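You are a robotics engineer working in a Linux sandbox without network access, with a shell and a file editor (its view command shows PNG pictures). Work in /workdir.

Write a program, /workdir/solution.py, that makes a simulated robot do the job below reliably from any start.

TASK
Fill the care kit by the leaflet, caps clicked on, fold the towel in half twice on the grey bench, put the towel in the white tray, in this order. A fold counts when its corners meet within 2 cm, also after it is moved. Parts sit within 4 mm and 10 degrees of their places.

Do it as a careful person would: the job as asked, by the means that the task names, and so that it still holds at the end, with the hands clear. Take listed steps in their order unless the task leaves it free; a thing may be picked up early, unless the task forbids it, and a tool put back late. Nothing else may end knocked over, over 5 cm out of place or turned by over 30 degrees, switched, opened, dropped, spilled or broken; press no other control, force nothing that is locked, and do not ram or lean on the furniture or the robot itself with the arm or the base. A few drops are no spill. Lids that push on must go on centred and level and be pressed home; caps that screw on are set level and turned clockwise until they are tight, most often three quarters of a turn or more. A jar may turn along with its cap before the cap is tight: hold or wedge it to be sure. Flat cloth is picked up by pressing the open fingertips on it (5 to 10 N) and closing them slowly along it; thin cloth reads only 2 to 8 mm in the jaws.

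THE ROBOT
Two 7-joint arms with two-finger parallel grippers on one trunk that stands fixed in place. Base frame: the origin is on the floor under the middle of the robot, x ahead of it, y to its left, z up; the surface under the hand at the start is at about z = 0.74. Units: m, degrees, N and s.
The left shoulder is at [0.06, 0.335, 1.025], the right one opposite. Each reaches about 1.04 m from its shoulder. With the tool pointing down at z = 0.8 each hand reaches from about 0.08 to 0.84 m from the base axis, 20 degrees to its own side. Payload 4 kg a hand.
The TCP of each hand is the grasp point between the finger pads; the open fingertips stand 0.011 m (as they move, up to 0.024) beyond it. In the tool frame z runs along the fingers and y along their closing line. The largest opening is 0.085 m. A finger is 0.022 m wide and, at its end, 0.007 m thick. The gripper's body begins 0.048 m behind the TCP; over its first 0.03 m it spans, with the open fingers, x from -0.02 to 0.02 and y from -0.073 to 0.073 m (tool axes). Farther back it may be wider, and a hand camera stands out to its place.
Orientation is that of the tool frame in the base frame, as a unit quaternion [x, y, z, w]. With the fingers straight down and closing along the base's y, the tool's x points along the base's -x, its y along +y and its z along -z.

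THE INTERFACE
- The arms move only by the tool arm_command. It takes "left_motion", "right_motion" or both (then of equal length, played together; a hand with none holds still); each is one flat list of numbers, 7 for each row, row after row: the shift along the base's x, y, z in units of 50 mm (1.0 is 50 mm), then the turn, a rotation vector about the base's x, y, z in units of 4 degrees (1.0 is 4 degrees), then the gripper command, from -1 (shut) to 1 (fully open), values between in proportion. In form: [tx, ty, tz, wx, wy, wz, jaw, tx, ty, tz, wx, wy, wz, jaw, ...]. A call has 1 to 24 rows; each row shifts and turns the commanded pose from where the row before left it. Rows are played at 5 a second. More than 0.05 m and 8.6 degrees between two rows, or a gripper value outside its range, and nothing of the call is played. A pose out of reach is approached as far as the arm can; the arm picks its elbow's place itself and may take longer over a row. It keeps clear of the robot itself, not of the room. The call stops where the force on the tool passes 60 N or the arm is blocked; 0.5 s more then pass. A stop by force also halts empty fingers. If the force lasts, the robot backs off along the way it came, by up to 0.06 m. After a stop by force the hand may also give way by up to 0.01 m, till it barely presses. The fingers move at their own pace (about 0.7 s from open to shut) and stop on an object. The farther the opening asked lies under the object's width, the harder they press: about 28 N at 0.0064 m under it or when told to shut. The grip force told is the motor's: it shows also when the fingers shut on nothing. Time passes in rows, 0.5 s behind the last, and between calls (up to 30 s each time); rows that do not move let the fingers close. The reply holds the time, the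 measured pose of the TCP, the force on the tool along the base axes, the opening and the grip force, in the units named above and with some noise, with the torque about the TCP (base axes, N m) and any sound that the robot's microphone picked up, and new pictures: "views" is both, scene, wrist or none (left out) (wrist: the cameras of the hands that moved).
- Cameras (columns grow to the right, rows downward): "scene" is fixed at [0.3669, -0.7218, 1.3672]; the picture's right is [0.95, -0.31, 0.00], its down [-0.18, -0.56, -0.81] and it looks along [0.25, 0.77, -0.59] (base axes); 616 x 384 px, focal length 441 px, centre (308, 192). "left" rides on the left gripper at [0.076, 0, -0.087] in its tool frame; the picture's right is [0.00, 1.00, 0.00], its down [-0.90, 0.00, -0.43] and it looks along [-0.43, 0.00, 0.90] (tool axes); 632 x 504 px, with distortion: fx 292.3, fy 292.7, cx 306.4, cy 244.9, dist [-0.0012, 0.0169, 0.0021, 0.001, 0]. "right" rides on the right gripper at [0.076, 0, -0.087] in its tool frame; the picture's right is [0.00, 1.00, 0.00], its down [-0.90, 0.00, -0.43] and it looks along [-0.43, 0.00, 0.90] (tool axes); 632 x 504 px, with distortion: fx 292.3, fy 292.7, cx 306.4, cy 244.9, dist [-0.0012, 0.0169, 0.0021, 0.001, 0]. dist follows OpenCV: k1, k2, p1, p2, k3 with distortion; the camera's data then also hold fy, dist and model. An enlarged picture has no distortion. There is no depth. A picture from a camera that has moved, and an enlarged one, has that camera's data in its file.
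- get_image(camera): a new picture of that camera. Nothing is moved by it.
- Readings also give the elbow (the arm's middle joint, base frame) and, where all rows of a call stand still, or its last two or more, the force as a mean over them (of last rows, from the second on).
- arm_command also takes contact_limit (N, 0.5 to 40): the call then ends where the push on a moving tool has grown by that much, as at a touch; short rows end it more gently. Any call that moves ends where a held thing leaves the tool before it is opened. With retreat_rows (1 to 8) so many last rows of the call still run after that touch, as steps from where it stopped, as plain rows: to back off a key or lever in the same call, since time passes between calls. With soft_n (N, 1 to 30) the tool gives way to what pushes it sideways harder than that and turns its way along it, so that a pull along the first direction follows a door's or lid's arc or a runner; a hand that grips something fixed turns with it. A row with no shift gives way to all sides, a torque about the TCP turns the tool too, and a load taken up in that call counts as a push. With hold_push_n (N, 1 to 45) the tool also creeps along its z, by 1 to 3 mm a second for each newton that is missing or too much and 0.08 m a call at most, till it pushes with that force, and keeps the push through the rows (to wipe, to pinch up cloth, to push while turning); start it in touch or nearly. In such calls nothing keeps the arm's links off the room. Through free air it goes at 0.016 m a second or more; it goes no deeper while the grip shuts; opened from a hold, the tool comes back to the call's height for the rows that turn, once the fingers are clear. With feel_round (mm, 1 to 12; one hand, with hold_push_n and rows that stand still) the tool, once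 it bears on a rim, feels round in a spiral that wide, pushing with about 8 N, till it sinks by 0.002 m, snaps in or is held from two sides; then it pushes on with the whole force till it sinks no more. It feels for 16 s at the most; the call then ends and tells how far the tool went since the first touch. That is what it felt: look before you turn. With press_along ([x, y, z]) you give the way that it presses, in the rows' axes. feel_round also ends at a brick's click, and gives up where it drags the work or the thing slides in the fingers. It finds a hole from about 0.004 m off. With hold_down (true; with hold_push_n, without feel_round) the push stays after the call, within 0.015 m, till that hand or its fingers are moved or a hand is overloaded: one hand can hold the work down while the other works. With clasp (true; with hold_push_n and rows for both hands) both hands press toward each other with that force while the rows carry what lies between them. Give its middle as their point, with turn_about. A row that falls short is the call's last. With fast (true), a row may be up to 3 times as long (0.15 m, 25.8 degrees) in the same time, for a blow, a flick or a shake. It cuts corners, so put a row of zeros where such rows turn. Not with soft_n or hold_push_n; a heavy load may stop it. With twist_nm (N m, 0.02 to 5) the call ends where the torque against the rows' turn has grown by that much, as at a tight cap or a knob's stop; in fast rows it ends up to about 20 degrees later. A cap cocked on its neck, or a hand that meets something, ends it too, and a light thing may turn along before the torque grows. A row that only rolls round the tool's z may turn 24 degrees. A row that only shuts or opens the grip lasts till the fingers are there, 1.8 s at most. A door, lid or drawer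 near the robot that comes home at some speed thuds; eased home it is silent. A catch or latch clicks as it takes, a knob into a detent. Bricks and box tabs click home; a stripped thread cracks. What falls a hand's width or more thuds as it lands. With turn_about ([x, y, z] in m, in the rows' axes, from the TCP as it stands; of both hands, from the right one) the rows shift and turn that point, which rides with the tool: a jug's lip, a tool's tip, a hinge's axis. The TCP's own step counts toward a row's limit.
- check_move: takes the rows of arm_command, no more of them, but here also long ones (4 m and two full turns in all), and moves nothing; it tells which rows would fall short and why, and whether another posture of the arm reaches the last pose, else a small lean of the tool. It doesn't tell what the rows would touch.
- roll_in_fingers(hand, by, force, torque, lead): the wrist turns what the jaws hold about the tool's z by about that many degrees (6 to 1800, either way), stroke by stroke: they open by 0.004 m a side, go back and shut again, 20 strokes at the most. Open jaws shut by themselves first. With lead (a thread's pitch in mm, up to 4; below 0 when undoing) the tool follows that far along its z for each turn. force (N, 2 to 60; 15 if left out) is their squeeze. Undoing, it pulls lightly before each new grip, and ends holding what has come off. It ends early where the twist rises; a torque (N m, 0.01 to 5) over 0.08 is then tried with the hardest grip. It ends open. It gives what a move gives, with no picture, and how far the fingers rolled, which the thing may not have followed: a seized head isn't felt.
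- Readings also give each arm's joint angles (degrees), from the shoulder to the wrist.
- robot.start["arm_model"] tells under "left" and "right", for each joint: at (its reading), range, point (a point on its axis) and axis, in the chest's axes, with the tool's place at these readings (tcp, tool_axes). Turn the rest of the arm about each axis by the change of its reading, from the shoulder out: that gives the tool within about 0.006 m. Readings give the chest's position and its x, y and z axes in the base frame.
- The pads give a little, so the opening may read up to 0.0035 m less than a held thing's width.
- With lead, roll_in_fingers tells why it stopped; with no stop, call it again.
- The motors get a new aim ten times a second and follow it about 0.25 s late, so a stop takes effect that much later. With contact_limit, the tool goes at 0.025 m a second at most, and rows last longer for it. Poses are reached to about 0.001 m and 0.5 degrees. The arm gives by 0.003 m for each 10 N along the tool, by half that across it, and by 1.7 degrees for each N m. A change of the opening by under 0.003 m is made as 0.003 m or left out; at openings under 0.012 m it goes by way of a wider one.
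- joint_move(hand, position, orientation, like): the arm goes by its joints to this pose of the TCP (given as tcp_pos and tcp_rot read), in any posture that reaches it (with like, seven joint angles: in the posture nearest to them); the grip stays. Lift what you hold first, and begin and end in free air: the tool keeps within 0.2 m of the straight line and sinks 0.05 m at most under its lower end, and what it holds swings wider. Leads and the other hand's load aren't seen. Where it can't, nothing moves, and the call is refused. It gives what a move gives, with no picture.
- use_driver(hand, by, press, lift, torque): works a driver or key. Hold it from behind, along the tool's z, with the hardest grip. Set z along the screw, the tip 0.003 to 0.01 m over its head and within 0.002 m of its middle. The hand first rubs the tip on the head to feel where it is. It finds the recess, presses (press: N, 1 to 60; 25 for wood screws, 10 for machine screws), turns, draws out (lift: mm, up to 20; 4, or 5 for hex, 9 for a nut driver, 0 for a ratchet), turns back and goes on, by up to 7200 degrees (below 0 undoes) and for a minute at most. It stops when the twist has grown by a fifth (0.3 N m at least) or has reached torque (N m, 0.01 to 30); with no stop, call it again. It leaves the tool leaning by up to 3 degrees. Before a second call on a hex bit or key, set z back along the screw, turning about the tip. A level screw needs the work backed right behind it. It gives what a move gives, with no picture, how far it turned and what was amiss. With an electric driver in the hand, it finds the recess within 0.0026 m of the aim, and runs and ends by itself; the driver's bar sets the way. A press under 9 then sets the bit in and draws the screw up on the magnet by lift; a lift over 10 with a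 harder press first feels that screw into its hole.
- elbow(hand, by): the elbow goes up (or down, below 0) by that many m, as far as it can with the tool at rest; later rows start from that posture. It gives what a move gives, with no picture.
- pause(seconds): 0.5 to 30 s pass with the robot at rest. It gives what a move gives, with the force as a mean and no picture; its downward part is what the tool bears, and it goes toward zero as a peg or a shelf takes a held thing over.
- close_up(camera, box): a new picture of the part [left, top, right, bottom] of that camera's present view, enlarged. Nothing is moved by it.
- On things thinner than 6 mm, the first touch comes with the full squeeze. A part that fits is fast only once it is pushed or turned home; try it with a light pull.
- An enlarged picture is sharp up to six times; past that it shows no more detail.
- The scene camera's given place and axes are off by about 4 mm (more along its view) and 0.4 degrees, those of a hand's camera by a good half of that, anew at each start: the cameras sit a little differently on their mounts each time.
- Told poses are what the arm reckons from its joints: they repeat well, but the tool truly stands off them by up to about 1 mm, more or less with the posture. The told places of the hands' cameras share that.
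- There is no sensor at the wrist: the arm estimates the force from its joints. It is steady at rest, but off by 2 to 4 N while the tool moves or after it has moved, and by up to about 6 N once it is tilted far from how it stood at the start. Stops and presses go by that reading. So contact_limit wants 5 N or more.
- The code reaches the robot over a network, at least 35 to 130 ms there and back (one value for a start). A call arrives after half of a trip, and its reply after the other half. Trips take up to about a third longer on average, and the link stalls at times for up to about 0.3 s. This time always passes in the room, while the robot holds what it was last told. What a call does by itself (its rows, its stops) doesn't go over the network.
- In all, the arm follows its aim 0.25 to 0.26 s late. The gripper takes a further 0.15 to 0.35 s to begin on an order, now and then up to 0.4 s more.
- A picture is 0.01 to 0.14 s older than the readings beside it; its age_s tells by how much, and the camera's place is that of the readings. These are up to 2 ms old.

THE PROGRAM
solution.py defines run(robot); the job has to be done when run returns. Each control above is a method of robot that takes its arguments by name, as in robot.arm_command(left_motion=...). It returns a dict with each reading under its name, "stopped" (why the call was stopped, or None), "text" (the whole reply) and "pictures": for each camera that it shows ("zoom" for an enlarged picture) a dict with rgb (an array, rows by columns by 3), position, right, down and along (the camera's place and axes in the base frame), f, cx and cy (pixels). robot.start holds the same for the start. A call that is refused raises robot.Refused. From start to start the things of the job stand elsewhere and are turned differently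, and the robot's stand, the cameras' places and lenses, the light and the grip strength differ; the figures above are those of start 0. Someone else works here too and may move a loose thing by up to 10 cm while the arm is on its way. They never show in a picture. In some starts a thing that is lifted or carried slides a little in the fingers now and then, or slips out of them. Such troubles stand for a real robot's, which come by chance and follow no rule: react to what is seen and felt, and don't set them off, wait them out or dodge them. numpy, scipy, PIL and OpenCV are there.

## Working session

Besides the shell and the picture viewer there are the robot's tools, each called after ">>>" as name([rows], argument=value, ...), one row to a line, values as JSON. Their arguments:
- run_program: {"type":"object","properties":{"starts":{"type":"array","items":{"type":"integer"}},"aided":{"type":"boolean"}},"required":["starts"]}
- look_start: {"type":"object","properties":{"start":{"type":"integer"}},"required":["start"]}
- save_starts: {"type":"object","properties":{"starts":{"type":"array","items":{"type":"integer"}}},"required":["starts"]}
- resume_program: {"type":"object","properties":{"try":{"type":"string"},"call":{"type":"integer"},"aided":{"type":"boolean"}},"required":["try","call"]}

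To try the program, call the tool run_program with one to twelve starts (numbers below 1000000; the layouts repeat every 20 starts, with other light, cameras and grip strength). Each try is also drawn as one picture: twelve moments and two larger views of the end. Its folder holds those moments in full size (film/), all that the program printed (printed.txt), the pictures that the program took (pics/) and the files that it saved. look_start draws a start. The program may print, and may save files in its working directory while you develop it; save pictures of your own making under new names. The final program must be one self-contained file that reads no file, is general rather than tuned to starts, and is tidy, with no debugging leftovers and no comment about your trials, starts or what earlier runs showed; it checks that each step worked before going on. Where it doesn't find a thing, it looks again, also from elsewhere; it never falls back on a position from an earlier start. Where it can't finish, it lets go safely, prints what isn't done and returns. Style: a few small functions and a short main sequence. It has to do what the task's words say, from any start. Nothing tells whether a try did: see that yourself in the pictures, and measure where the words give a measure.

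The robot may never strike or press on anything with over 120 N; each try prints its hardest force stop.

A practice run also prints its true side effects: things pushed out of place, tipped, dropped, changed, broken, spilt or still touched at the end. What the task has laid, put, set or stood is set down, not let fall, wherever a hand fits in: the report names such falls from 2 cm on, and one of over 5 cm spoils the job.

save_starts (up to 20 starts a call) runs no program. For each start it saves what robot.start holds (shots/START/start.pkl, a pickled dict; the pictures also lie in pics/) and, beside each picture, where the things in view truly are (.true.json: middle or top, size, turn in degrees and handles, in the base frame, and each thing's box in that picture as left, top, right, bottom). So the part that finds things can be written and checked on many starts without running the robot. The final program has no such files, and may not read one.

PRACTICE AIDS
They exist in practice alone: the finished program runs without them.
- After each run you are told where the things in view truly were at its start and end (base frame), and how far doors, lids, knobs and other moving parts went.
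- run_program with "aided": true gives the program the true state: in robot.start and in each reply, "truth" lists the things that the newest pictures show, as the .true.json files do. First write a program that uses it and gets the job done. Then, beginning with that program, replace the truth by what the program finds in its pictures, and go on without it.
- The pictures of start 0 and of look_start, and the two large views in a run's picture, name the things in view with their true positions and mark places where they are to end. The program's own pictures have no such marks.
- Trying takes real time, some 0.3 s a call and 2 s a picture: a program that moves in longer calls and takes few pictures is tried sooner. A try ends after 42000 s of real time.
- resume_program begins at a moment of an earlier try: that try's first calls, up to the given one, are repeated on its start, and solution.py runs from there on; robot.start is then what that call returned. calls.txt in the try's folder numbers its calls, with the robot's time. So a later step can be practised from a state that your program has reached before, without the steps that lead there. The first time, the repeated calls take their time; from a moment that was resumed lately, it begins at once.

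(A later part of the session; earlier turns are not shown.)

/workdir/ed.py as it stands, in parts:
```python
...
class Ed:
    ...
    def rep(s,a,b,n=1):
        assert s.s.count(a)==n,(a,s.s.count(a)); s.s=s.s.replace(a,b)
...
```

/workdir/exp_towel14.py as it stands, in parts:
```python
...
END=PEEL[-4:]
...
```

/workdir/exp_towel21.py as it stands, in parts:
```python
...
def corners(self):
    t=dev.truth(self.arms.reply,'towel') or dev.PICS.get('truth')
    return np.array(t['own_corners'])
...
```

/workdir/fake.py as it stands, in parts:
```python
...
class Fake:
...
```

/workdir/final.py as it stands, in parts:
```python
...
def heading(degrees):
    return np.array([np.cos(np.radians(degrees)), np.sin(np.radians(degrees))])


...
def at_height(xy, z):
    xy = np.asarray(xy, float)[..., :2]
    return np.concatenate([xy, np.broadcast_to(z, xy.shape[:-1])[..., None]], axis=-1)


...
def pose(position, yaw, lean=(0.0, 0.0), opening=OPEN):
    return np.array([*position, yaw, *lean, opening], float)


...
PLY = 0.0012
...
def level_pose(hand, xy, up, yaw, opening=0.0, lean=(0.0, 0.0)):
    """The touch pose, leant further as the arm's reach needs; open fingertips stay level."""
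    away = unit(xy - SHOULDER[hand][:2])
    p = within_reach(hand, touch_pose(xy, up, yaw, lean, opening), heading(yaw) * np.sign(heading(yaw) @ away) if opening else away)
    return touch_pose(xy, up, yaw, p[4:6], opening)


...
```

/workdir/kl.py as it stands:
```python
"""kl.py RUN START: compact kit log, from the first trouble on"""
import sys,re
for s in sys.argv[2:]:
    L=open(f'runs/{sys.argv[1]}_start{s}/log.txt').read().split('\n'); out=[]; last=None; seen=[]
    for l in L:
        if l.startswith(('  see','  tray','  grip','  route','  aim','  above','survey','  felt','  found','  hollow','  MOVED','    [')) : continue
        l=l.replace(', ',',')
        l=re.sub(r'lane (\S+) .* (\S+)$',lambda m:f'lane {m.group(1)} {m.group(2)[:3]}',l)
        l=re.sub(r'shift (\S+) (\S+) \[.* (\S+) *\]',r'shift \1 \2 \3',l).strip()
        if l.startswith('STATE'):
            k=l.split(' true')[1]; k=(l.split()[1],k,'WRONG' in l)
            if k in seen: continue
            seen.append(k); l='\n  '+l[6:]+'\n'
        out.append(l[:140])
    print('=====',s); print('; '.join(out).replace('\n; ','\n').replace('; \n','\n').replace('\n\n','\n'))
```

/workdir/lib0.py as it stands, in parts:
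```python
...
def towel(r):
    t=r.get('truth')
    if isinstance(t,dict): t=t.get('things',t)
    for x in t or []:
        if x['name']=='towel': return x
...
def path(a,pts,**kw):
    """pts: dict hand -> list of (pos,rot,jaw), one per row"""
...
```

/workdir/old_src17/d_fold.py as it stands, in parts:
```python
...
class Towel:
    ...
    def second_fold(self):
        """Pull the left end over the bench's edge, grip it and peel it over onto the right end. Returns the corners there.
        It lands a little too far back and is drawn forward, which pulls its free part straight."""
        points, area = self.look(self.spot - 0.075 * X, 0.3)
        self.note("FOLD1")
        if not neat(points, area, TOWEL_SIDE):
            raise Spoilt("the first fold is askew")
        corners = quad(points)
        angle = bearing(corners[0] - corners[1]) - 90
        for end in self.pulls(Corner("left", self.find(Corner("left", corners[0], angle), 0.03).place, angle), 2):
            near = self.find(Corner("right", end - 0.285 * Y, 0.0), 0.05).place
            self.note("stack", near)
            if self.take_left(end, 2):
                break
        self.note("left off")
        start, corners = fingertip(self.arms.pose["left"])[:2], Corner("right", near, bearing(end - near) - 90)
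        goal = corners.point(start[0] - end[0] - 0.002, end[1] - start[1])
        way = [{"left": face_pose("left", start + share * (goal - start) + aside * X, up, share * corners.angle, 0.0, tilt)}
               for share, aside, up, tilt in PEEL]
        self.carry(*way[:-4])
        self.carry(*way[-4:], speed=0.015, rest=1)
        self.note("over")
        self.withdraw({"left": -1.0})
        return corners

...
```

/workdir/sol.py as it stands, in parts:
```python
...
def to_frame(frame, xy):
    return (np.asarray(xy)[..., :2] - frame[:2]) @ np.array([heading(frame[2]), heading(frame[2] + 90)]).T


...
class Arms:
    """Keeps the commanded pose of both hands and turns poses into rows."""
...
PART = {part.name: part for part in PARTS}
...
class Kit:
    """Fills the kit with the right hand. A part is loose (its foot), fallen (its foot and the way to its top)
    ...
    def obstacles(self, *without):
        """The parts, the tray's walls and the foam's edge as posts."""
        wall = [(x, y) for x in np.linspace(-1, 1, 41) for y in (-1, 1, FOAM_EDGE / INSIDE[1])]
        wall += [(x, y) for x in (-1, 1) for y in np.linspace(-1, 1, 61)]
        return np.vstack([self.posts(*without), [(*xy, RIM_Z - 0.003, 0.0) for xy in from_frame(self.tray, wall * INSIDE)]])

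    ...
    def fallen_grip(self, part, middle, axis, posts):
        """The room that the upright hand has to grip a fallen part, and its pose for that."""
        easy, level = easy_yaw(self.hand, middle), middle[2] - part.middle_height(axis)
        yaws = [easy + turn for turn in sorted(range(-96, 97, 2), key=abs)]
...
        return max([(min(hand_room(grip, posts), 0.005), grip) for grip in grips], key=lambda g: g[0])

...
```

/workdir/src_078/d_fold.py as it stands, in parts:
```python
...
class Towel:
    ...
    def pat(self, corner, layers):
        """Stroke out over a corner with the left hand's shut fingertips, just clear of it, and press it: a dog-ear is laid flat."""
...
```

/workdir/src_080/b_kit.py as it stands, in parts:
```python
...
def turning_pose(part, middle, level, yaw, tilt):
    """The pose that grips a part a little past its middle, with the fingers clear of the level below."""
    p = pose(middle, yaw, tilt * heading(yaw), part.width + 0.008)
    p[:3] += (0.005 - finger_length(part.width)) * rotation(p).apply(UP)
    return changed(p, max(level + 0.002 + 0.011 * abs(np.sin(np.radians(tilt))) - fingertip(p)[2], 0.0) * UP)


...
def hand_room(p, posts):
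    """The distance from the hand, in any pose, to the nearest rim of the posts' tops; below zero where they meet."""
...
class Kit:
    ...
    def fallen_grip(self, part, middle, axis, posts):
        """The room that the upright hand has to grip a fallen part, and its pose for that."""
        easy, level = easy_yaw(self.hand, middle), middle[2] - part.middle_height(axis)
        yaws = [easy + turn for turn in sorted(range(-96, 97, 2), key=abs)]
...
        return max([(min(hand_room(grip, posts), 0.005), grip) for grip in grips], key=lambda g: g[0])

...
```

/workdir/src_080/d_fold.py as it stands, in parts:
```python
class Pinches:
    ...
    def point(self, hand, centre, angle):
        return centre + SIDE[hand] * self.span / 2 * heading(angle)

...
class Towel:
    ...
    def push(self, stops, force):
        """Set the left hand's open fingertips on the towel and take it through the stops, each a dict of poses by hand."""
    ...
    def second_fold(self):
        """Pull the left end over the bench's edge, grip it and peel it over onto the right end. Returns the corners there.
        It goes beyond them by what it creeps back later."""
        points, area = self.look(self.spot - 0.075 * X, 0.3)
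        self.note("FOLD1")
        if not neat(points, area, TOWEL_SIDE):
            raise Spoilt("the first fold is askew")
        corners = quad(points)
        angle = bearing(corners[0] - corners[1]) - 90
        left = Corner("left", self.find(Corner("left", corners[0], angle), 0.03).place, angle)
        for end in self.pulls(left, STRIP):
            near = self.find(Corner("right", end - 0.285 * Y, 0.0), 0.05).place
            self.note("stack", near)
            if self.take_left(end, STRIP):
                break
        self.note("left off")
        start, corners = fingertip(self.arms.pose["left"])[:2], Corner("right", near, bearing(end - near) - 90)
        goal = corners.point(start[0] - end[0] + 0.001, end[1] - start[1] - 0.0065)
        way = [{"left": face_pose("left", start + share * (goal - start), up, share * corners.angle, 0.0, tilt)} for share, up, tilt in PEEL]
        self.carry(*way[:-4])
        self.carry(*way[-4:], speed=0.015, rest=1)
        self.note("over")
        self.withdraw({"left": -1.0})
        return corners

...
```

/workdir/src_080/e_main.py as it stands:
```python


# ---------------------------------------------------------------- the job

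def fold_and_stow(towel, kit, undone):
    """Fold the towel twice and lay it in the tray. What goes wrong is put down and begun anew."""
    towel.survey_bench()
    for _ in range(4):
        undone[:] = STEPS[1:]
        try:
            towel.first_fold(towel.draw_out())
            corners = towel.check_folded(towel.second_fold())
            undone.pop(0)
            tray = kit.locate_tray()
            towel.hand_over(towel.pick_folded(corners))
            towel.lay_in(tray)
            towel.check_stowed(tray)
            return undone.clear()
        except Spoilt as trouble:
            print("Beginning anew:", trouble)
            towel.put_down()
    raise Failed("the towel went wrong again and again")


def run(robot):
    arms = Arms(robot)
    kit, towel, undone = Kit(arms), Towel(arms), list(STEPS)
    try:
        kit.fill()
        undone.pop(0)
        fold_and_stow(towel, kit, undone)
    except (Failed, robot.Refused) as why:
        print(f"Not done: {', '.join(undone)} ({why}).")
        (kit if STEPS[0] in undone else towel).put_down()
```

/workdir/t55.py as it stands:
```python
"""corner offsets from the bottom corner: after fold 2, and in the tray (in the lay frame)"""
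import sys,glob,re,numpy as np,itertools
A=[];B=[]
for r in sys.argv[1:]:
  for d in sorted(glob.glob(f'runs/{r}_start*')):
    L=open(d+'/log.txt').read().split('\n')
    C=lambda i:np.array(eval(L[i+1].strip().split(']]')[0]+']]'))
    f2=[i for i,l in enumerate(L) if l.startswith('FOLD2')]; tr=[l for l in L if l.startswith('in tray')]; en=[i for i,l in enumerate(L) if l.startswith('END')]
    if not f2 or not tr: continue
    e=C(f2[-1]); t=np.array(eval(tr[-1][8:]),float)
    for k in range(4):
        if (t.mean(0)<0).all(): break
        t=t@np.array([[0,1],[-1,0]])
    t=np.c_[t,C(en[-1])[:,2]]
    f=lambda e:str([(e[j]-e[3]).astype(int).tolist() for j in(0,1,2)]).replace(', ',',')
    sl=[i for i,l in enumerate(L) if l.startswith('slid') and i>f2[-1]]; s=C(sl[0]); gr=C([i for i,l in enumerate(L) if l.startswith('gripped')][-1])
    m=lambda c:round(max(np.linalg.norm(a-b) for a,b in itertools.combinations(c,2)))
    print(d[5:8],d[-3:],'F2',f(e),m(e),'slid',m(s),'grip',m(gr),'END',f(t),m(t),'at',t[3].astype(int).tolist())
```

```bash
cd /workdir && for s in 371 379 380 381 373; do python3 kl.py 080 $s | cut -c1-520 | sed '/KIT done/q' | cut -c1-520 | head -12; done; grep -n -i "drops\|floor" runs/080_start380/*.txt | head
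```

```text
===== 371
mist bottle; blower; PROVOKED drop blower [441,-433,792]
  dropper fallen [521,-316,755] 50 true [520,-315,756] 139.0 90
  blower fallen [446,-375,765] -125 true [446,-373,766] -44.0 84
  blue cap fallen [514,-267,756] inv true [514,-267,756] 165.0 88
blue cap; lane -0.0015 130; lane -0.0064 106; swab tube; brush; !! stopped in row 3 (right hand): it sank and bears again,or is held from two sides; the commanded pose is now the measured one {'right': [0; grease pot; purple cap; orange lid; blower; lane 0.0096 114; lane 0.012 177; shift True 0.0002 0.0004; short {'right': [1.0,-2.0,2.0,-0.0,-5.0,11.0]}; !! the arm fell short {'right': [0.434,-0.36,0.781,114.17,25.386,-56.565,0.05]}; short {'right': [1.0,-2.0,10.0,-0.0,-5.0,11.0]}; !! the arm fell short {'right': [
  dropper fallen [514,-309,755] 50 true [514,-310,756] 139.0 90
blue cap; lane 0.011 236; lane -0.0047 134; dropper; lane 0.0112 226; lane -0.0047 134; KIT FAILED dev kit time limit; KIT done 480.6; bench [0.1972,0.2592,0.1536] [ 1.2  0.9 -1.   0.8  4.   0.5] 0.95; look area 0.0225 t514.1 real888 stop=None |l [0.307,0.019,1.093] F[0.6,-1.7,0.1] w85.1 |r [0.479,-0.364,1.017] F[0.2,-0.3,0.4] w85.1; [[445,-44,1],[458,54,1],[290,58,1],[308,-30,1]] 0.28 0.833; [([260.0,-27.0],97,0.39),([432.0,-67.0],118,0.06),([472.0,-45.0],81,0.25),([468.0,57.0],54,0.0),([334.0,107.0],99,0.22),([25
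===== 379
mist bottle; blower; dropper; !! stopped in row 3 (right hand): it sank and bears again,or is held from two sides; the commanded pose is now the measured one {'right': [0; swab tube; brush; grease pot; purple cap; orange lid; green cap; blue cap; PROVOKED drop blue cap [431,-330,850]
  blue cap fallen [487,-336,756] inv true [487,-337,756] -147.0 180
blue cap; lane 0.012 167; lane 0.0112 212; shift False 0.008 0.0115; blue cap; lane 0.012 167; lane 0.0112 212; shift False 0.008 0.0114; blue cap; lane 0.012 167; lane 0.0112 212; shift False 0.008 0.0116; blue cap; lane 0.012 167; lane 0.0112 212; shift False 0.008 0.0115; blue cap; lane 0.012 167; lane 0.0112 212; shift False 0.008 0.0115; blue cap; lane 0.012 167; lane 0.0112 212; shift False 0.008 0.0117; KIT FAILED dev kit time limit; KIT done 489.2; bench [0.2486,0.3601,0.1873] [ 1.3 -0.  -1.8  0.9  1.3 -1. 
===== 380
mist bottle; PROVOKED drop mist bottle [534,-247,792]
  mist bottle fallen [502,-215,759] -130 true [503,-219,764] -27.0 82
  swab tube fallen [556,-232,757] -115 true [560,-230,765] 153.0 72
blower; dropper
  dropper fallen [534,-93,755] 15 true [-433,-277,12] 2.0 90
  mist bottle fallen [501,-216,759] -130 true [503,-219,764] -28.0 82
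  swab tube fallen [488,-319,775] -115 true [489,-320,775] 156.0 90
  green cap fallen [532,-91,753] 105 true [534,-94,754] 165.0 0
brush; grease pot; purple cap; orange lid; mist bottle; lane 0.0102 122; lane 0.0116 175; shift True -0.0005 0.0003; short {'right': [-0.0,-1.0,-11.0,-0.0,-0.0,-0.0]}; !! the arm fell short {'right': [0.603,-0.203,0.877,122.096,32.943,-52.524,0.023]}; short {'right': [16.0,-16.0,63.0,-54.0,61.0,-55.0]}; shift True 0.0 -0.0032
  green cap WRONG missing true [534,-94,754] 165.0 0
dropper; lane 0.0113 232; lane 0.0026 183; shift False -0.0054 0.0008
===== 381
mist bottle; blower; PROVOKED drop blower [517,-290,792]
  blower fallen [508,-295,783] -155 true [509,-295,784] -51.0 84
dropper; swab tube; green cap; blue cap; blower; drag 0.0048 [ 1.45009246e-02  6.76189219e-03 -2.77555756e-18]
  blower fallen [524,-286,783] -155 true [524,-286,784] -50.0 84
blower; lane -0.0 222; lane 0.004 102; shift True 0.0 -0.0027; shift True 0.0 0.003; brush; grease pot; purple cap; orange lid; blower; KIT done 427.5; bench [0.2472,0.3591,0.0775] [-0.1  1.4 -3.2  0.2  2.9  1.2] 0.95; look area 0.0223 t448.9 real764 stop=None |l [0.439,0.051,1.092] F[-1.0,-1.2,1.0] w85.3 |r [0.48,-0.327,1.02] F[-2.7,-0.2,-1.6] w83.3; [[596,22,2],[560,118,1],[413,60,2],[461,-16,1]] 0.29 0.838; [([415.0,-30.0],95,0.34),([594.0,-2.0],123,0.05),([627.0,32.0],77,0.5),([558.0,149.0],62,0.08),([440.0,124
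===== 373
mist bottle; blower; dropper; swab tube; PROVOKED drop swab tube [558,-451,792]
  swab tube fallen [588,-400,775] 105 true [587,-399,775] -169.0 90
grease pot; orange lid; green cap; blue cap; swab tube; drag -0.0035 [ 1.03527618e-02 -3.86370331e-02 -5.55111512e-18]
  swab tube fallen [595,-421,775] 105 true [594,-421,775] -169.0 90
swab tube; drag -0.0013 [ 4.14110472e-03 -1.54548132e-02 -2.22044605e-18]
  swab tube fallen [599,-433,775] 105 true [599,-432,775] -169.0 90
swab tube; drag 0.0019 [-0.04636444 -0.01242331  0.        ]
  swab tube fallen [576,-439,775] 105 true [575,-437,775] 13.0 90
swab tube; lane 0.0093 93.; lane 0.0108 235; shift True -0.0004 -0.0036; shift True -0.0004 -0.0022; brush; purple cap; swab tube; KIT done 470.3; bench [0.2987,0.3096,-0.0035] [-0.6  0.3 -1.5  0.5 -0.  -1.7] 0.95; look area 0.0233 t492.1 real824 stop=None |l [0.477,0.022,1.092] F[0.7,0.7,-2.2] w85.2 |r [0.48,-0.36,1.02] F[0.1,-0.4,0.8] w84.8; [[625,-22,4],[596,74,1],[448,36,1],[487,-46,1]] 0.29 0.833; [([443.0,-56.0],95,0.51),([627.0,-44.0],117,0.14),([656.0,-11.0],83,0.76),([616.0,110.0],61,0.04),([480.0,97.0],12
```

```bash
cd /workdir && diff src_070/d_fold.py src_077/d_fold.py | head -120; diff src_070/c_towel.py src_077/c_towel.py | head -50
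```

```text
56c56
< def laying_way(centre, angle, side, upright=0.0):
---
> def laying_way(centre, angle, swerve, tilts):
58,61c58,61
<     The towel is drawn out along its diagonal, far enough to leave no pleat, and passes clear of the parts in the foam."""
<     end, draw = from_frame(np.r_[centre, angle], [-0.049, -0.051]), 0.182 * heading(angle + 45 + SWERVE[side])
<     return [easy_face_pose("right", end + along * draw, 0.018 + 0.146 * rise, angle + 45 * turned,
<                            48 - 3 * turned - upright * (0.3 + 0.7 * turned), 90 * turned) for along, rise, turned in LAY]
---
>     The towel is drawn out along its diagonal, far enough to leave no pleat, and swerves to pass clear of the parts in the foam."""
>     end, draw = from_frame(np.r_[centre, angle], [-0.058, -0.047]), 0.182 * heading(angle + 45 + swerve)
>     return [easy_face_pose("right", end + along * draw, 0.018 + 0.146 * rise, angle + 45 * turned, np.interp(turned, [0, 1], tilts), 90 * turned)
>             for along, rise, turned in LAY]
270c270
<             y = beside.min(initial=9.0) + TOWEL_SIDE / 2 + 0.011 if square else beside.max(initial=-9.0)
---
>             y = beside.min(initial=9.0) + TOWEL_SIDE / 2 + 0.007 if square else beside.max(initial=-9.0)
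275,276c275,276
<             if (-0.016 if square else 0.003 - out) < y - end.place[1] < 0.013:
<                 yield np.array([x, end.place[1]])
---
>             if (-0.01 < y - end.place[1] < 0.008) if square else (0.003 - out < y - end.place[1] < 0.013):
>                 yield np.array([x, (y + end.place[1]) / 2 - 0.002 if square else end.place[1]])
559c559,560
<         """The easiest way into the tray's empty part. The right hand keeps off the foam's side, and if it can off the leaflet's."""
---
>         """The easiest way into the tray's empty part. The right hand keeps off the foam's side, and if it can off the leaflet's;
>         leant too far, it would touch the rim."""
561,574c562,572
<         easy = easy_yaw("right", centre)
<         angles = {side: easy - 157 + wrap(tray[2] + side - easy + 157) for side in SWERVE}
< 
<         def strain(side):
<             way = laying_way(centre, angles[side], side)
<             return (max(abs(stretch("right", p) - 0.48) for p in way) + max(abs(p[3] - easy) for p in way) / 1500
<                     + 0.15 * max(heading(angles[side])[1], 0.0))
< 
<         for side in sorted(SWERVE, key=strain):
<             for upright in (0, 8, 16, 24):
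<                 way = laying_way(centre, angles[side], side, upright)
<                 if self.arms.reaches(*[{"right": p} for p in (*way, drawn_back(way[-1], *OUT_OF_TRAY))]):
<                     print("way", round(angles[side]), side, upright)
<                     return [{"right": p} for p in way]
---
>         easy, ways = easy_yaw("right", centre), []
>         for side, tilts in itertools.product(SWERVE, LAY_TILTS):
>             angle = easy - 157 + wrap(tray[2] + side - easy + 157)
>             way = laying_way(centre, angle, SWERVE[side], tilts)
>             strain = max(abs(stretch("right", p) - 0.48) for p in way) + max(abs(p[3] - easy) for p in way) / 1500
>             lean = max(np.linalg.norm(p[4:6]) for p in way)
>             ways.append((strain + 0.15 * max(heading(angle)[1], 0.0) + 0.03 * max(lean - 50, 0.0) - sum(tilts) / 200, way))
>         for _, way in sorted(ways, key=lambda option: option[0]):
>             if self.arms.reaches(*[{"right": p} for p in (*way, drawn_back(way[-1], *OUT_OF_TRAY))]):
>                 print("way", round(way[-1][3] - 180), np.round([np.linalg.norm(p[4:6]) for p in way]).tolist())
>                 return [{"right": p} for p in way]
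19a20
> LAY_TILTS = ((48, 45), (45, 37), (43, 29), (41, 21), (42, 45), (36, 42))
21c22
< STACK_GRIP = (0.024, 0.027)
---
> STACK_GRIP = (0.015, 0.032)
31c32
< SQUARE = EdgeGrip(4, 0.045, (0.037, 0.037, 0.037), -8.0)
---
> SQUARE = EdgeGrip(4, 0.049, (0.031, 0.031, 0.031), -8.0)
```

```bash
cd /workdir && for s in 381 378 375 380 374; do echo "== $s"; awk '/^FOLD1/{p=1} p' runs/080_start$s/log.txt | grep -A1 -E "^(FOLD1|slid|under|gripped|over |off|FOLD2)" | grep -v "^--" | paste - - | sed -E 's/ t[0-9.]+ real.*\t/ /' | head -9 | cut -c1-150; done
```

```text
== 381
FOLD1            [[370, 54, 7], [359, 345, 2], [362, 344, 1], [367, 53, 1]] 0.5 0.759
slid             [[365, 93, 8], [361, 380, -16], [364, 379, -17], [362, 93, 1]] 0.5 0.759
under            [[365, 93, 8], [364, 387, -3], [367, 387, -3], [362, 93, 1]] 0.51 0.759
gripped          [[365, 93, 8], [363, 387, 0], [367, 387, 0], [362, 93, 1]] 0.51 0.759
over             [[361, 88, 7], [367, 88, 28], [371, 86, 31], [362, 92, 1]] 0.26 0.777
off              [[360, 88, 6], [371, 87, 20], [374, 86, 20], [362, 92, 1]] 0.27 0.762
FOLD2            [[360, 88, 6], [371, 87, 20], [374, 86, 20], [362, 92, 1]] 0.27 0.762
slid             [[360, 389, -4], [353, 385, 8], [358, 381, 8], [365, 383, -14]] 0.27 0.762
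under            [[361, 390, 4], [353, 384, 11], [357, 380, 10], [366, 388, -3]] 0.27 0.762
== 378
FOLD1            [[367, 157, 2], [382, 445, 3], [373, 456, 1], [355, 164, 1]] 0.52 0.76
slid             [[387, 186, 2], [381, 474, -7], [374, 482, -15], [374, 192, 1]] 0.5 0.759
under            [[387, 186, 2], [382, 477, 1], [375, 487, -2], [374, 192, 1]] 0.51 0.759
gripped          [[387, 186, 2], [384, 477, -1], [378, 488, -4], [374, 192, 1]] 0.51 0.758
over             [[379, 184, 2], [385, 196, 20], [381, 190, 36], [374, 192, 1]] 0.27 0.781
off              [[378, 184, 2], [386, 191, 14], [377, 185, 19], [374, 192, 1]] 0.27 0.771
FOLD2            [[378, 184, 2], [386, 191, 14], [377, 185, 19], [374, 192, 1]] 0.27 0.771
slid             [[379, 483, -8], [384, 479, 8], [380, 487, 11], [387, 482, -14]] 0.27 0.771
under            [[379, 486, 0], [384, 477, 14], [379, 484, 19], [388, 487, -3]] 0.27 0.771
== 375
FOLD1            [[388, -21, 1], [389, -15, 1], [371, 280, 1], [374, 265, 3]] 0.51 0.757
slid             [[375, 34, 2], [376, 39, 1], [372, 330, -15], [375, 321, -1]] 0.5 0.755
under            [[375, 34, 1], [376, 39, 1], [374, 338, -2], [376, 322, 2]] 0.51 0.755
gripped          [[374, 34, 1], [375, 40, 1], [375, 338, -2], [376, 322, 3]] 0.51 0.755
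over             [[374, 32, 2], [375, 39, 1], [377, 28, 31], [381, 36, 17]] 0.26 0.776
off              [[372, 33, 1], [373, 39, 1], [378, 22, 16], [381, 33, 11]] 0.27 0.765
FOLD2            [[372, 33, 1], [373, 39, 1], [378, 22, 16], [381, 33, 11]] 0.27 0.765
slid             [[392, 331, -19], [405, 318, -22], [380, 338, 0], [392, 334, -2]] 0.28 0.765
under            [[394, 341, 0], [404, 337, -3], [379, 337, 14], [389, 333, 12]] 0.27 0.765
== 380
FOLD1            [[419, 103, 5], [412, 394, 1], [409, 387, 1], [423, 96, 1]] 0.51 0.759
slid             [[413, 139, 2], [412, 430, -10], [409, 424, -7], [421, 131, 1]] 0.51 0.756
under            [[413, 139, 2], [416, 433, -1], [411, 426, 1], [421, 131, 1]] 0.51 0.758
gripped          [[412, 140, 2], [419, 436, 8], [416, 429, 3], [421, 132, 1]] 0.51 0.756
over             [[409, 139, 2], [428, 134, 21], [422, 142, 23], [421, 131, 1]] 0.26 0.784
off              [[409, 139, 2], [425, 129, 9], [420, 140, 8], [421, 132, 1]] 0.27 0.778
FOLD2            [[409, 139, 2], [425, 129, 9], [420, 140, 8], [421, 132, 1]] 0.27 0.778
slid             [[438, 445, -22], [426, 438, -4], [438, 439, -6], [429, 428, -24]] 0.27 0.776
under            [[440, 454, 9], [426, 439, 11], [438, 441, 13], [431, 442, -3]] 0.27 0.776
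== 374
FOLD1            [[403, 42, 6], [397, 325, 3], [397, 338, 3], [393, 44, 1]] 0.53 0.756
slid             [[408, 89, 6], [397, 373, -6], [399, 382, -15], [398, 91, 1]] 0.52 0.756
under            [[408, 89, 6], [398, 375, 0], [400, 388, 0], [398, 91, 1]] 0.53 0.756
gripped          [[408, 89, 6], [399, 375, 0], [401, 389, -1], [398, 91, 1]] 0.53 0.756
over             [[407, 86, 4], [402, 95, 21], [406, 85, 30], [398, 90, 1]] 0.26 0.779
off              [[407, 87, 4], [401, 89, 7], [403, 80, 6], [398, 90, 1]] 0.27 0.767
FOLD2            [[407, 87, 4], [401, 89, 7], [403, 80, 6], [398, 90, 1]] 0.27 0.767
slid             [[409, 384, 2], [413, 389, 2], [403, 388, 2], [417, 372, -24]] 0.27 0.765
under            [[409, 384, 4], [413, 388, 9], [404, 388, 7], [417, 389, -7]] 0.27 0.765
```

```bash
cd /workdir; grep -n "def pat" -A14 src_062/d_fold.py src_078/d_fold.py src_077/d_fold.py old_src17/d_fold.py 2>/dev/null | cut -c1-200 | head -60
```

```text
src_078/d_fold.py:236:    def pat(self, corner, layers):
src_078/d_fold.py-237-        """Stroke out over a corner with the left hand's shut fingertips, just clear of it, and press it: a dog-ear is laid flat."""
src_078/d_fold.py-238-        yaw, thick = self.arms.pose["left"][3], layers * PLY
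src_078/d_fold.py-239-        start, end = [level_pose("left", corner.point(inside, inside + 0.002), thick + 0.01, yaw) for inside in (0.045, 0.011)]
src_078/d_fold.py-240-        self.arms.go("left", changed(start, 0.04 * UP), step=0.04, rest=1)
src_078/d_fold.py-241-        self.arms.go("left", start, end, changed(end, -0.0115 * UP), step=0.008, rest=2)
src_078/d_fold.py-242-        self.note("pat")
src_078/d_fold.py-243-        self.arms.go("left", changed(end, 0.06 * UP), step=0.025)
src_078/d_fold.py-244-        self.note("patted")
src_078/d_fold.py-245-        return corner
src_078/d_fold.py-246-
src_078/d_fold.py-247-    def at_edge(self, x, out, up, opening, tilt=FLAT):
src_078/d_fold.py-248-        """The left hand, held nearly flat, with the end of its lower pad so far out from the bench's left edge."""
src_078/d_fold.py-249-        return face_pose("left", np.array([x, self.left + out]), up, 0.0, opening, tilt)
src_078/d_fold.py-250-
```

```bash
cd /workdir && python3 z2.py 4 480 '080_381:FOLD2:left' '080_381:FOLD2:scene' '080_378:FOLD2:left' '080_378:FOLD2:scene' '080_375:FOLD2:left' '080_375:FOLD2:scene' '080_381:over:scene' '080_378:over:scene' && echo ok
```

```text
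8
ok
```

View /workdir/viz/a.png

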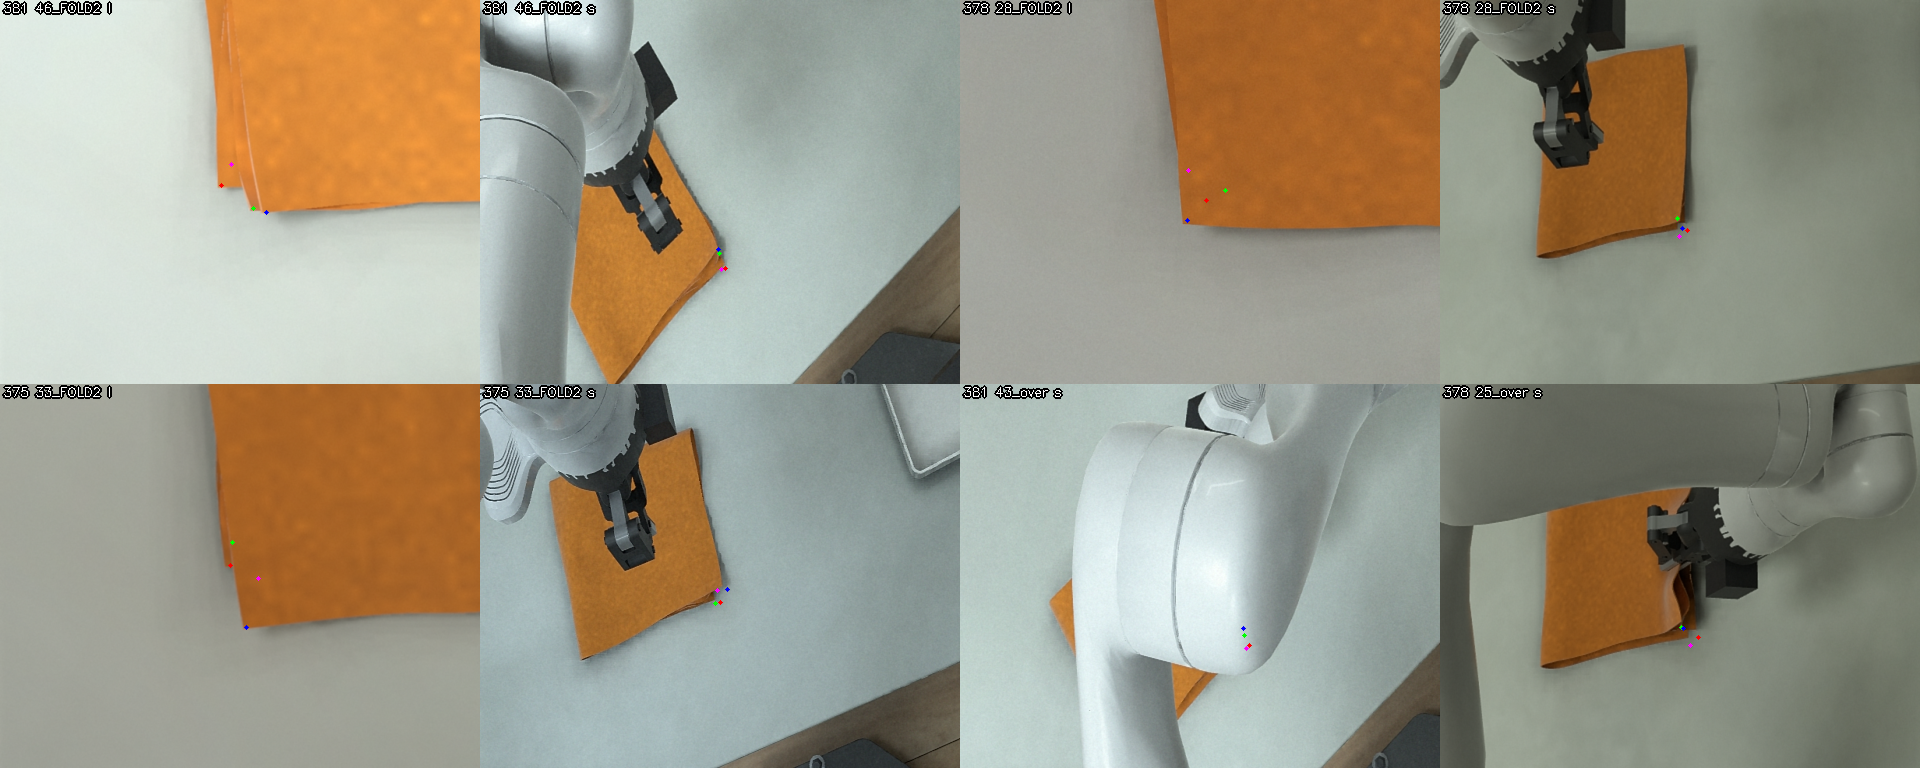

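```bash
cd /workdir && grep -h -B3 -A3 "^pat " runs/078_start*/log.txt | grep -A1 -E "^(pat|off|FOLD2|find)" | grep -v "^--" | paste - - | sed -E 's/ t[0-9.]+ real.*\t/ /' | cut -c1-110 | head -45; grep -n "self.pat(" src_078/*.py
```

```text
find             [[411, 54, 2], [390, 348, 4], [389, 348, 2], [412, 51, 1]] 0.52 0.758
pat              [[411, 54, 2], [390, 348, 2], [389, 348, 1], [412, 51, 1]] 0.52 0.758
patted           [[411, 54, 2], [390, 348, 4], [389, 348, 2], [412, 51, 1]] 0.52 0.758
pat              [[386, 89, 1], [394, 76, 1], [391, 77, 4], [390, 87, 1]] 0.27 0.772
patted           [[385, 89, 3], [393, 76, 2], [390, 78, 3], [390, 87, 1]] 0.27 0.772
find             [[326, -9, 9], [318, 280, 6], [322, 290, 7], [318, -5, 3]] 0.53 0.757
pat              [[326, -9, 9], [318, 282, 2], [322, 290, 1], [318, -5, 3]] 0.53 0.757
patted           [[326, -9, 9], [318, 280, 4], [322, 290, 4], [318, -5, 3]] 0.53 0.757
pat              [[333, 28, 1], [328, 35, 2], [332, 26, 4], [323, 37, 1]] 0.27 0.767
patted           [[333, 28, 3], [327, 35, 5], [331, 26, 4], [323, 37, 1]] 0.27 0.767
find             [[483, -55, 4], [472, -48, 1], [469, 247, 1], [458, 238, 1]] 0.5 0.77
pat              [[483, -55, 4], [472, -48, 1], [469, 247, 1], [458, 238, 1]] 0.5 0.77
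patted           [[483, -55, 4], [472, -48, 1], [469, 247, 1], [458, 238, 1]] 0.5 0.77
pat              [[468, -11, 2], [458, 0, 1], [472, -14, 4], [467, -7, 3]] 0.26 0.768
patted           [[467, -10, 1], [457, 0, 1], [472, -12, 14], [466, -7, 6]] 0.26 0.766
find             [[425, 97, 5], [419, 390, 5], [416, 393, 2], [421, 98, 1]] 0.53 0.756
pat              [[425, 97, 5], [418, 390, 2], [416, 392, 1], [421, 98, 1]] 0.53 0.756
patted           [[425, 97, 5], [418, 390, 4], [415, 392, 2], [421, 98, 1]] 0.53 0.756
pat              [[419, 137, 1], [422, 129, 2], [418, 132, 3], [417, 138, 1]] 0.27 0.766
patted           [[419, 137, 2], [421, 130, 6], [417, 132, 6], [416, 139, 1]] 0.27 0.766
find             [[325, -58, 11], [312, 231, 1], [321, 240, 3], [315, -56, 6]] 0.49 0.761
pat              [[325, -58, 11], [312, 232, 3], [322, 241, 1], [315, -56, 6]] 0.49 0.761
patted           [[325, -58, 11], [312, 232, 1], [322, 241, 2], [315, -56, 6]] 0.49 0.761
pat              [[319, -13, 1], [324, -16, 5], [334, -20, 3], [321, -1, 1]] 0.27 0.771
patted           [[319, -13, 3], [323, -16, 6], [333, -20, 5], [321, -1, 1]] 0.27 0.771
find             [[321, -7, 4], [325, 281, 3], [315, 287, 1], [318, -6, 3]] 0.52 0.756
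pat              [[321, -7, 4], [327, 275, 1], [316, 285, 0], [318, -6, 3]] 0.52 0.756
patted           [[321, -7, 4], [326, 275, 3], [314, 286, 1], [318, -6, 3]] 0.52 0.756
pat              [[320, 33, 2], [330, 50, 3], [315, 35, 3], [317, 38, 1]] 0.27 0.765
patted           [[319, 34, 2], [329, 50, 9], [315, 35, 10], [317, 38, 2]] 0.27 0.765
find             [[405, 60, 9], [380, 351, 4], [378, 351, 2], [412, 58, 1]] 0.52 0.759
pat              [[405, 60, 9], [380, 352, 5], [377, 351, 1], [412, 58, 1]] 0.52 0.759
patted           [[405, 60, 9], [380, 352, 3], [377, 351, 2], [412, 58, 1]] 0.52 0.759
pat              [[381, 87, 1], [386, 81, 2], [383, 83, 3], [390, 87, 0]] 0.27 0.766
patted           [[380, 88, 6], [386, 81, 7], [382, 84, 8], [390, 87, 1]] 0.27 0.766
find             [[374, 6, 13], [376, 293, 3], [365, 299, 1], [371, 5, 1]] 0.52 0.756
pat              [[374, 6, 13], [376, 286, 1], [364, 298, 1], [371, 5, 1]] 0.53 0.756
patted           [[374, 6, 13], [376, 286, 3], [364, 299, 1], [371, 5, 1]] 0.53 0.756
pat              [[366, 36, 1], [385, 45, 3], [370, 32, 2], [369, 37, 0]] 0.27 0.772
patted           [[366, 36, 8], [385, 45, 8], [369, 33, 7], [369, 38, 1]] 0.27 0.772
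src_078/d_fold.py:508:        left = self.pat(Corner("left", self.find(Corner("left", corners[0], angle), 0.03).place, angle), 2)
```

```bash
cd /workdir && grep -n "pat(" src_078/*.py; sed -n '/def check_folded/,/def hand_over/p' src_078/d_fold.py; python3 - <<'EOF'
import glob,numpy as np,itertools
m=lambda c:round(max(np.linalg.norm(a-b) for a,b in itertools.combinations(c,2)))
for d in sorted(glob.glob('runs/078_start*')):
    L=open(d+'/log.txt').read().split('\n')
    C=lambda i:np.array(eval(L[i+1].strip().split(']]')[0]+']]'))
    ov=[i for i,l in enumerate(L) if l.startswith('over ')]
    if not ov: continue
    out=[]
    for i in range(ov[-1],len(L)):
        t=L[i].split(' ')[0]
        if t in('off','pat','patted','FOLD2','slid','gripped','END'): out.append(f"{t} {m(C(i))} z{C(i)[:,2].tolist()}".replace(', ',','))
    print(d[-3:],' | '.join(out))
EOF
```

```text
src_078/d_fold.py:236:    def pat(self, corner, layers):
src_078/d_fold.py:508:        left = self.pat(Corner("left", self.find(Corner("left", corners[0], angle), 0.03).place, angle), 2)
src_078/e_main.py:12:            corners = towel.pat(towel.check_folded(towel.second_fold()), 4)
    def check_folded(self, corners):
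        """Look whether the towel is a neat square. Returns its corners as they are seen."""
        points, area = self.shape_below(corners.point(0.075, 0.075), 0.3)
        self.note("FOLD2")
        tip = tip_near(points, corners.place, heading(corners.angle + 45), 0.04)
        if not neat(points, area, TOWEL_SIDE / 2) or tip is None:
            raise Spoilt("the second fold is askew")
        return Corner("right", tip.place, (cv2.minAreaRect((points * 1000).astype(np.float32))[2] + 45) % 90 - 45)

    def pick_folded(self, corners):
        """Turn the folded towel's open side out over the left edge, and take it with the left hand. Returns the corners' place."""
        return next(place for place in self.pulls(Corner("left", corners.place, corners.angle + 90), SQUARE) if self.take_left(place, SQUARE))

    def hand_over(self, place):
344 off 16 z[3,2,3,1] | FOLD2 16 z[3,2,3,1] | pat 15 z[1,1,4,1] | patted 15 z[3,2,3,1]
345 off 14 z[3,5,5,1] | FOLD2 14 z[3,5,5,1] | pat 15 z[1,2,4,1] | patted 14 z[3,5,4,1]
347 off 33 z[5,1,27,10] | FOLD2 33 z[5,1,27,10] | pat 20 z[2,1,4,3] | patted 23 z[1,1,14,6]
349 off 12 z[2,6,6,1] | FOLD2 12 z[2,6,6,1] | pat 10 z[1,2,3,1] | patted 11 z[2,6,6,1]
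351 off 24 z[3,7,6,1] | FOLD2 24 z[3,7,6,1] | pat 23 z[1,5,3,1] | patted 23 z[3,6,5,1]
352 off 18 z[2,11,14,2] | FOLD2 18 z[2,11,14,2] | pat 21 z[2,3,3,1] | patted 21 z[2,9,10,2]
354 off 11 z[7,7,8,1] | FOLD2 11 z[7,7,8,1] | pat 9 z[1,2,3,0] | patted 11 z[6,7,8,1]
355 off 19 z[9,10,13,1] | FOLD2 19 z[9,10,13,1] | pat 21 z[1,3,2,0] | patted 21 z[8,8,7,1]
```

```bash
cd /workdir && python3 t55.py 070 077 080 > /tmp/t55.txt; python3 - <<'EOF'
import re,numpy as np,itertools
R=[]
for l in open('/tmp/t55.txt'):
    r,s=l.split()[:2]; f,e=[np.vstack([[0,0,0],eval(x)]).astype(float) for x in re.findall(r'(\[\[.*?\]\])',l)]
    if s in('341','343','336','375'): continue
    R.append((r,s,f,e))
m=lambda c:max(np.linalg.norm(a-b) for a,b in itertools.combinations(c,2))
print('F2 mean',np.mean([r[2] for r in R],0).round(1).tolist(),'sd',np.std([r[2] for r in R],0).round(1).tolist())
E=[r for r in R if r[0]!='070']; print('END mean',np.mean([r[3] for r in E],0).round(1).tolist(),'sd',np.std([r[3] for r in E],0).round(1).tolist())
for dy in(-2,0,2,4):
    print(dy,end=': ')
    for dx in(-6,-4,-2,0):
        S=np.array([[0,0,0],[0,0,0],[dx,dy,0],[dx,dy,0]])
        a=[m(r[2]+S) for r in R]; b=[m(r[3]+S) for r in E]
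        print(f'dx{dx} F2 {np.mean(a):.1f}/{np.sort(a)[-3]:.0f} END {np.mean(b):.1f}/{np.sort(b)[-2]:.0f}',end=' | ')
    print()
EOF
cat > /tmp/t.py <<'EOF'
import sys; sys.path.insert(0,'/workdir')
from sol import *
import sol,fake,pickle,glob
S=pickle.load(open(sorted(glob.glob('/workdir/runs/080_start379/survey_*.pkl'))[1],'rb'))
kit=Kit(Arms(fake.Fake(19))); kit.tray,kit.placed,kit.loose,kit.fallen=S['tray'],S['placed'],S['loose'],S['fallen']
n='blue cap'; part=PART[n]; foot,axis=S['fallen'][n]; middle=foot+part.middle*axis
print(to_frame(kit.tray,middle),kit.tray,kit.fallen_grip(part,middle,axis,kit.obstacles(n)))
EOF
python3 /tmp/t.py; grep -A12 "^blue cap" runs/080_start379/log.txt | sed -n 12,30p | cut -c1-220
```

```text
F2 mean [[0.0, 0.0, 0.0], [-1.6, -2.3, 3.4], [4.6, -3.6, 8.9], [4.9, -5.1, 10.0]] sd [[0.0, 0.0, 0.0], [5.3, 3.4, 3.0], [4.0, 4.4, 4.3], [4.5, 4.0, 5.2]]
END mean [[0.0, 0.0, 0.0], [-3.9, -0.2, 3.0], [-0.0, 2.7, 7.8], [-1.0, 5.2, 7.4]] sd [[0.0, 0.0, 0.0], [5.0, 3.5, 3.0], [4.4, 5.1, 3.0], [4.3, 3.5, 3.3]]
-2: dx-6 F2 15.2/19 END 13.8/18 | dx-4 F2 15.2/19 END 12.9/17 | dx-2 F2 15.8/20 END 12.4/16 | dx0 F2 16.6/21 END 12.2/16 | 
0: dx-6 F2 14.2/18 END 14.2/19 | dx-4 F2 14.3/18 END 13.3/18 | dx-2 F2 14.8/19 END 12.8/17 | dx0 F2 15.7/20 END 12.8/18 | 
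2: dx-6 F2 13.6/18 END 14.9/20 | dx-4 F2 13.7/19 END 14.1/18 | dx-2 F2 14.2/19 END 13.6/18 | dx0 F2 15.1/19 END 13.8/19 | 
4: dx-6 F2 13.5/19 END 16.0/21 | dx-4 F2 13.5/18 END 15.2/20 | dx-2 F2 14.0/18 END 14.9/20 | dx0 F2 14.9/19 END 15.0/21 | 
[-0.01015135  0.02677991] [  0.48625947  -0.36534124 338.97127519] (np.float64(-0.0005811384269222408), array([ 4.86393784e-01, -3.36702190e-01,  7.73631427e-01,  8.57712730e+01,
        0.00000000e+00,  0.00000000e+00,  3.20000000e-02]))
  lane 0.012 [ 0.40340087 -0.41402719] 167.04010712582868
  lane 0.0112 [ 0.51825033 -0.39378853] 212.6895055457506
  shift False 0.008 [0.0829 0.0764 0.0115]
survey [0.4863, -0.3653, 338.9713] [ 1.6 -2.  -1.4  2.  -3.9  6. ] 0.93
  found blue cap 0.378 0.172
  hollow blue cap [0.518, 0.374, 0.2, 0.25]
  STATE blue cap fallen [486, -337, 756] inv true [487, -337, 756] -147.0 180
blue cap
  lane 0.012 [ 0.40328891 -0.41395615] 167.04728370804062
  lane 0.0112 [ 0.51815913 -0.3938357 ] 212.6822632738879
  shift False 0.008 [0.0822 0.0775 0.0114]
survey [0.4862, -0.3653, 339.0434] [ 1.  -1.9 -1.5  2.1 -2.5  5.7] 0.93
  found blue cap 0.337 0.181
  hollow blue cap [0.444, 0.275, 0.209, 0.563, 0.233]
  STATE blue cap fallen [487, -336, 756] inv true [487, -337, 756] -147.0 180
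blue cap
  lane 0.012 [ 0.40329408 -0.4139832 ] 167.04318445337202
  lane 0.0112 [ 0.51813887 -0.39371807] 212.6964155833403
  shift False 0.008 [0.0827 0.0785 0.0116]
```

```bash
cd /workdir && python3 - <<'EOF'
from ed import Ed
with Ed('src/b_kit.py') as e:
    e.rep('''        grips = [turning_pose(part, middle, level, yaw, 0.0) for yaw in yaws if abs(heading(yaw + 90) @ axis[:2]) < 0.02]
        return max([(min(hand_room(grip, posts), 0.005), grip) for grip in grips], key=lambda g: g[0])''',
'''        grips = [turning_pose(part, middle + at_height(off * heading(yaw), 0.0), level, yaw, 0.0)
                 for off in (0.0, 0.004, -0.004) for yaw in yaws if abs(heading(yaw + 90) @ axis[:2]) < 0.02]
        return max([(min(hand_room(grip, posts), 0.004), grip) for grip in grips], key=lambda g: g[0])''')
with Ed('src/d_fold.py') as e:
    e.rep("start[0] - end[0] + 0.001,","start[0] - end[0] - 0.002,")
    e.rep('''    def pick_folded(self, corners):''','''    def pat(self, corners):
        """Press the folded towel's corners together with the shut fingertips."""
        self.push([{"left": level_pose("left", corners.point(0.018, 0.014), 4 * PLY, self.arms.pose["left"][3])}], 6.0)

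    def pick_folded(self, corners):''')
with Ed('src/e_main.py') as e:
    e.rep('''            undone.pop(0)
            tray = kit''','''            towel.pat(corners)
            undone.pop(0)
            tray = kit''')
EOF
./build.sh; timeout 250 python3 smoke_towel.py exp_towel20 0 7 8 2>&1 | tail -12 | cut -c1-250; python3 make_final.py; wc -l final.py
```

```text
0 140 290 {} GAPS {'tip': 0.028, 'rightgrip': 0.021, 'offered': 0.011, 'combed': 0.011, 'right off': 0.011, 'both': 0.014} LOW {'look area 0.0471l': -0.004, 'look area 0.0471r': -0.004, 'pressedl': -0.008, 'pressedr': -0.007, 'shutl': -0.002, 'shutr'
7 141 292 {} GAPS {'tip': 0.028, 'rightgrip': 0.021, 'offered': 0.011, 'combed': 0.011, 'right off': 0.011, 'both': 0.014} LOW {'look area 0.0471l': -0.004, 'look area 0.0471r': -0.004, 'pressedl': -0.007, 'pressedr': -0.007, 'shutl': -0.001, 'shutr'
8 141 293 {} GAPS {'tip': 0.028, 'rightgrip': 0.021, 'offered': 0.011, 'combed': 0.011, 'right off': 0.011, 'both': 0.014} LOW {'look area 0.0473l': -0.004, 'look area 0.0473r': -0.004, 'pressedl': -0.008, 'pressedr': -0.007, 'shutl': -0.002, 'shutr'
never used: []
1980 lines; longest 163
1980 final.py
```

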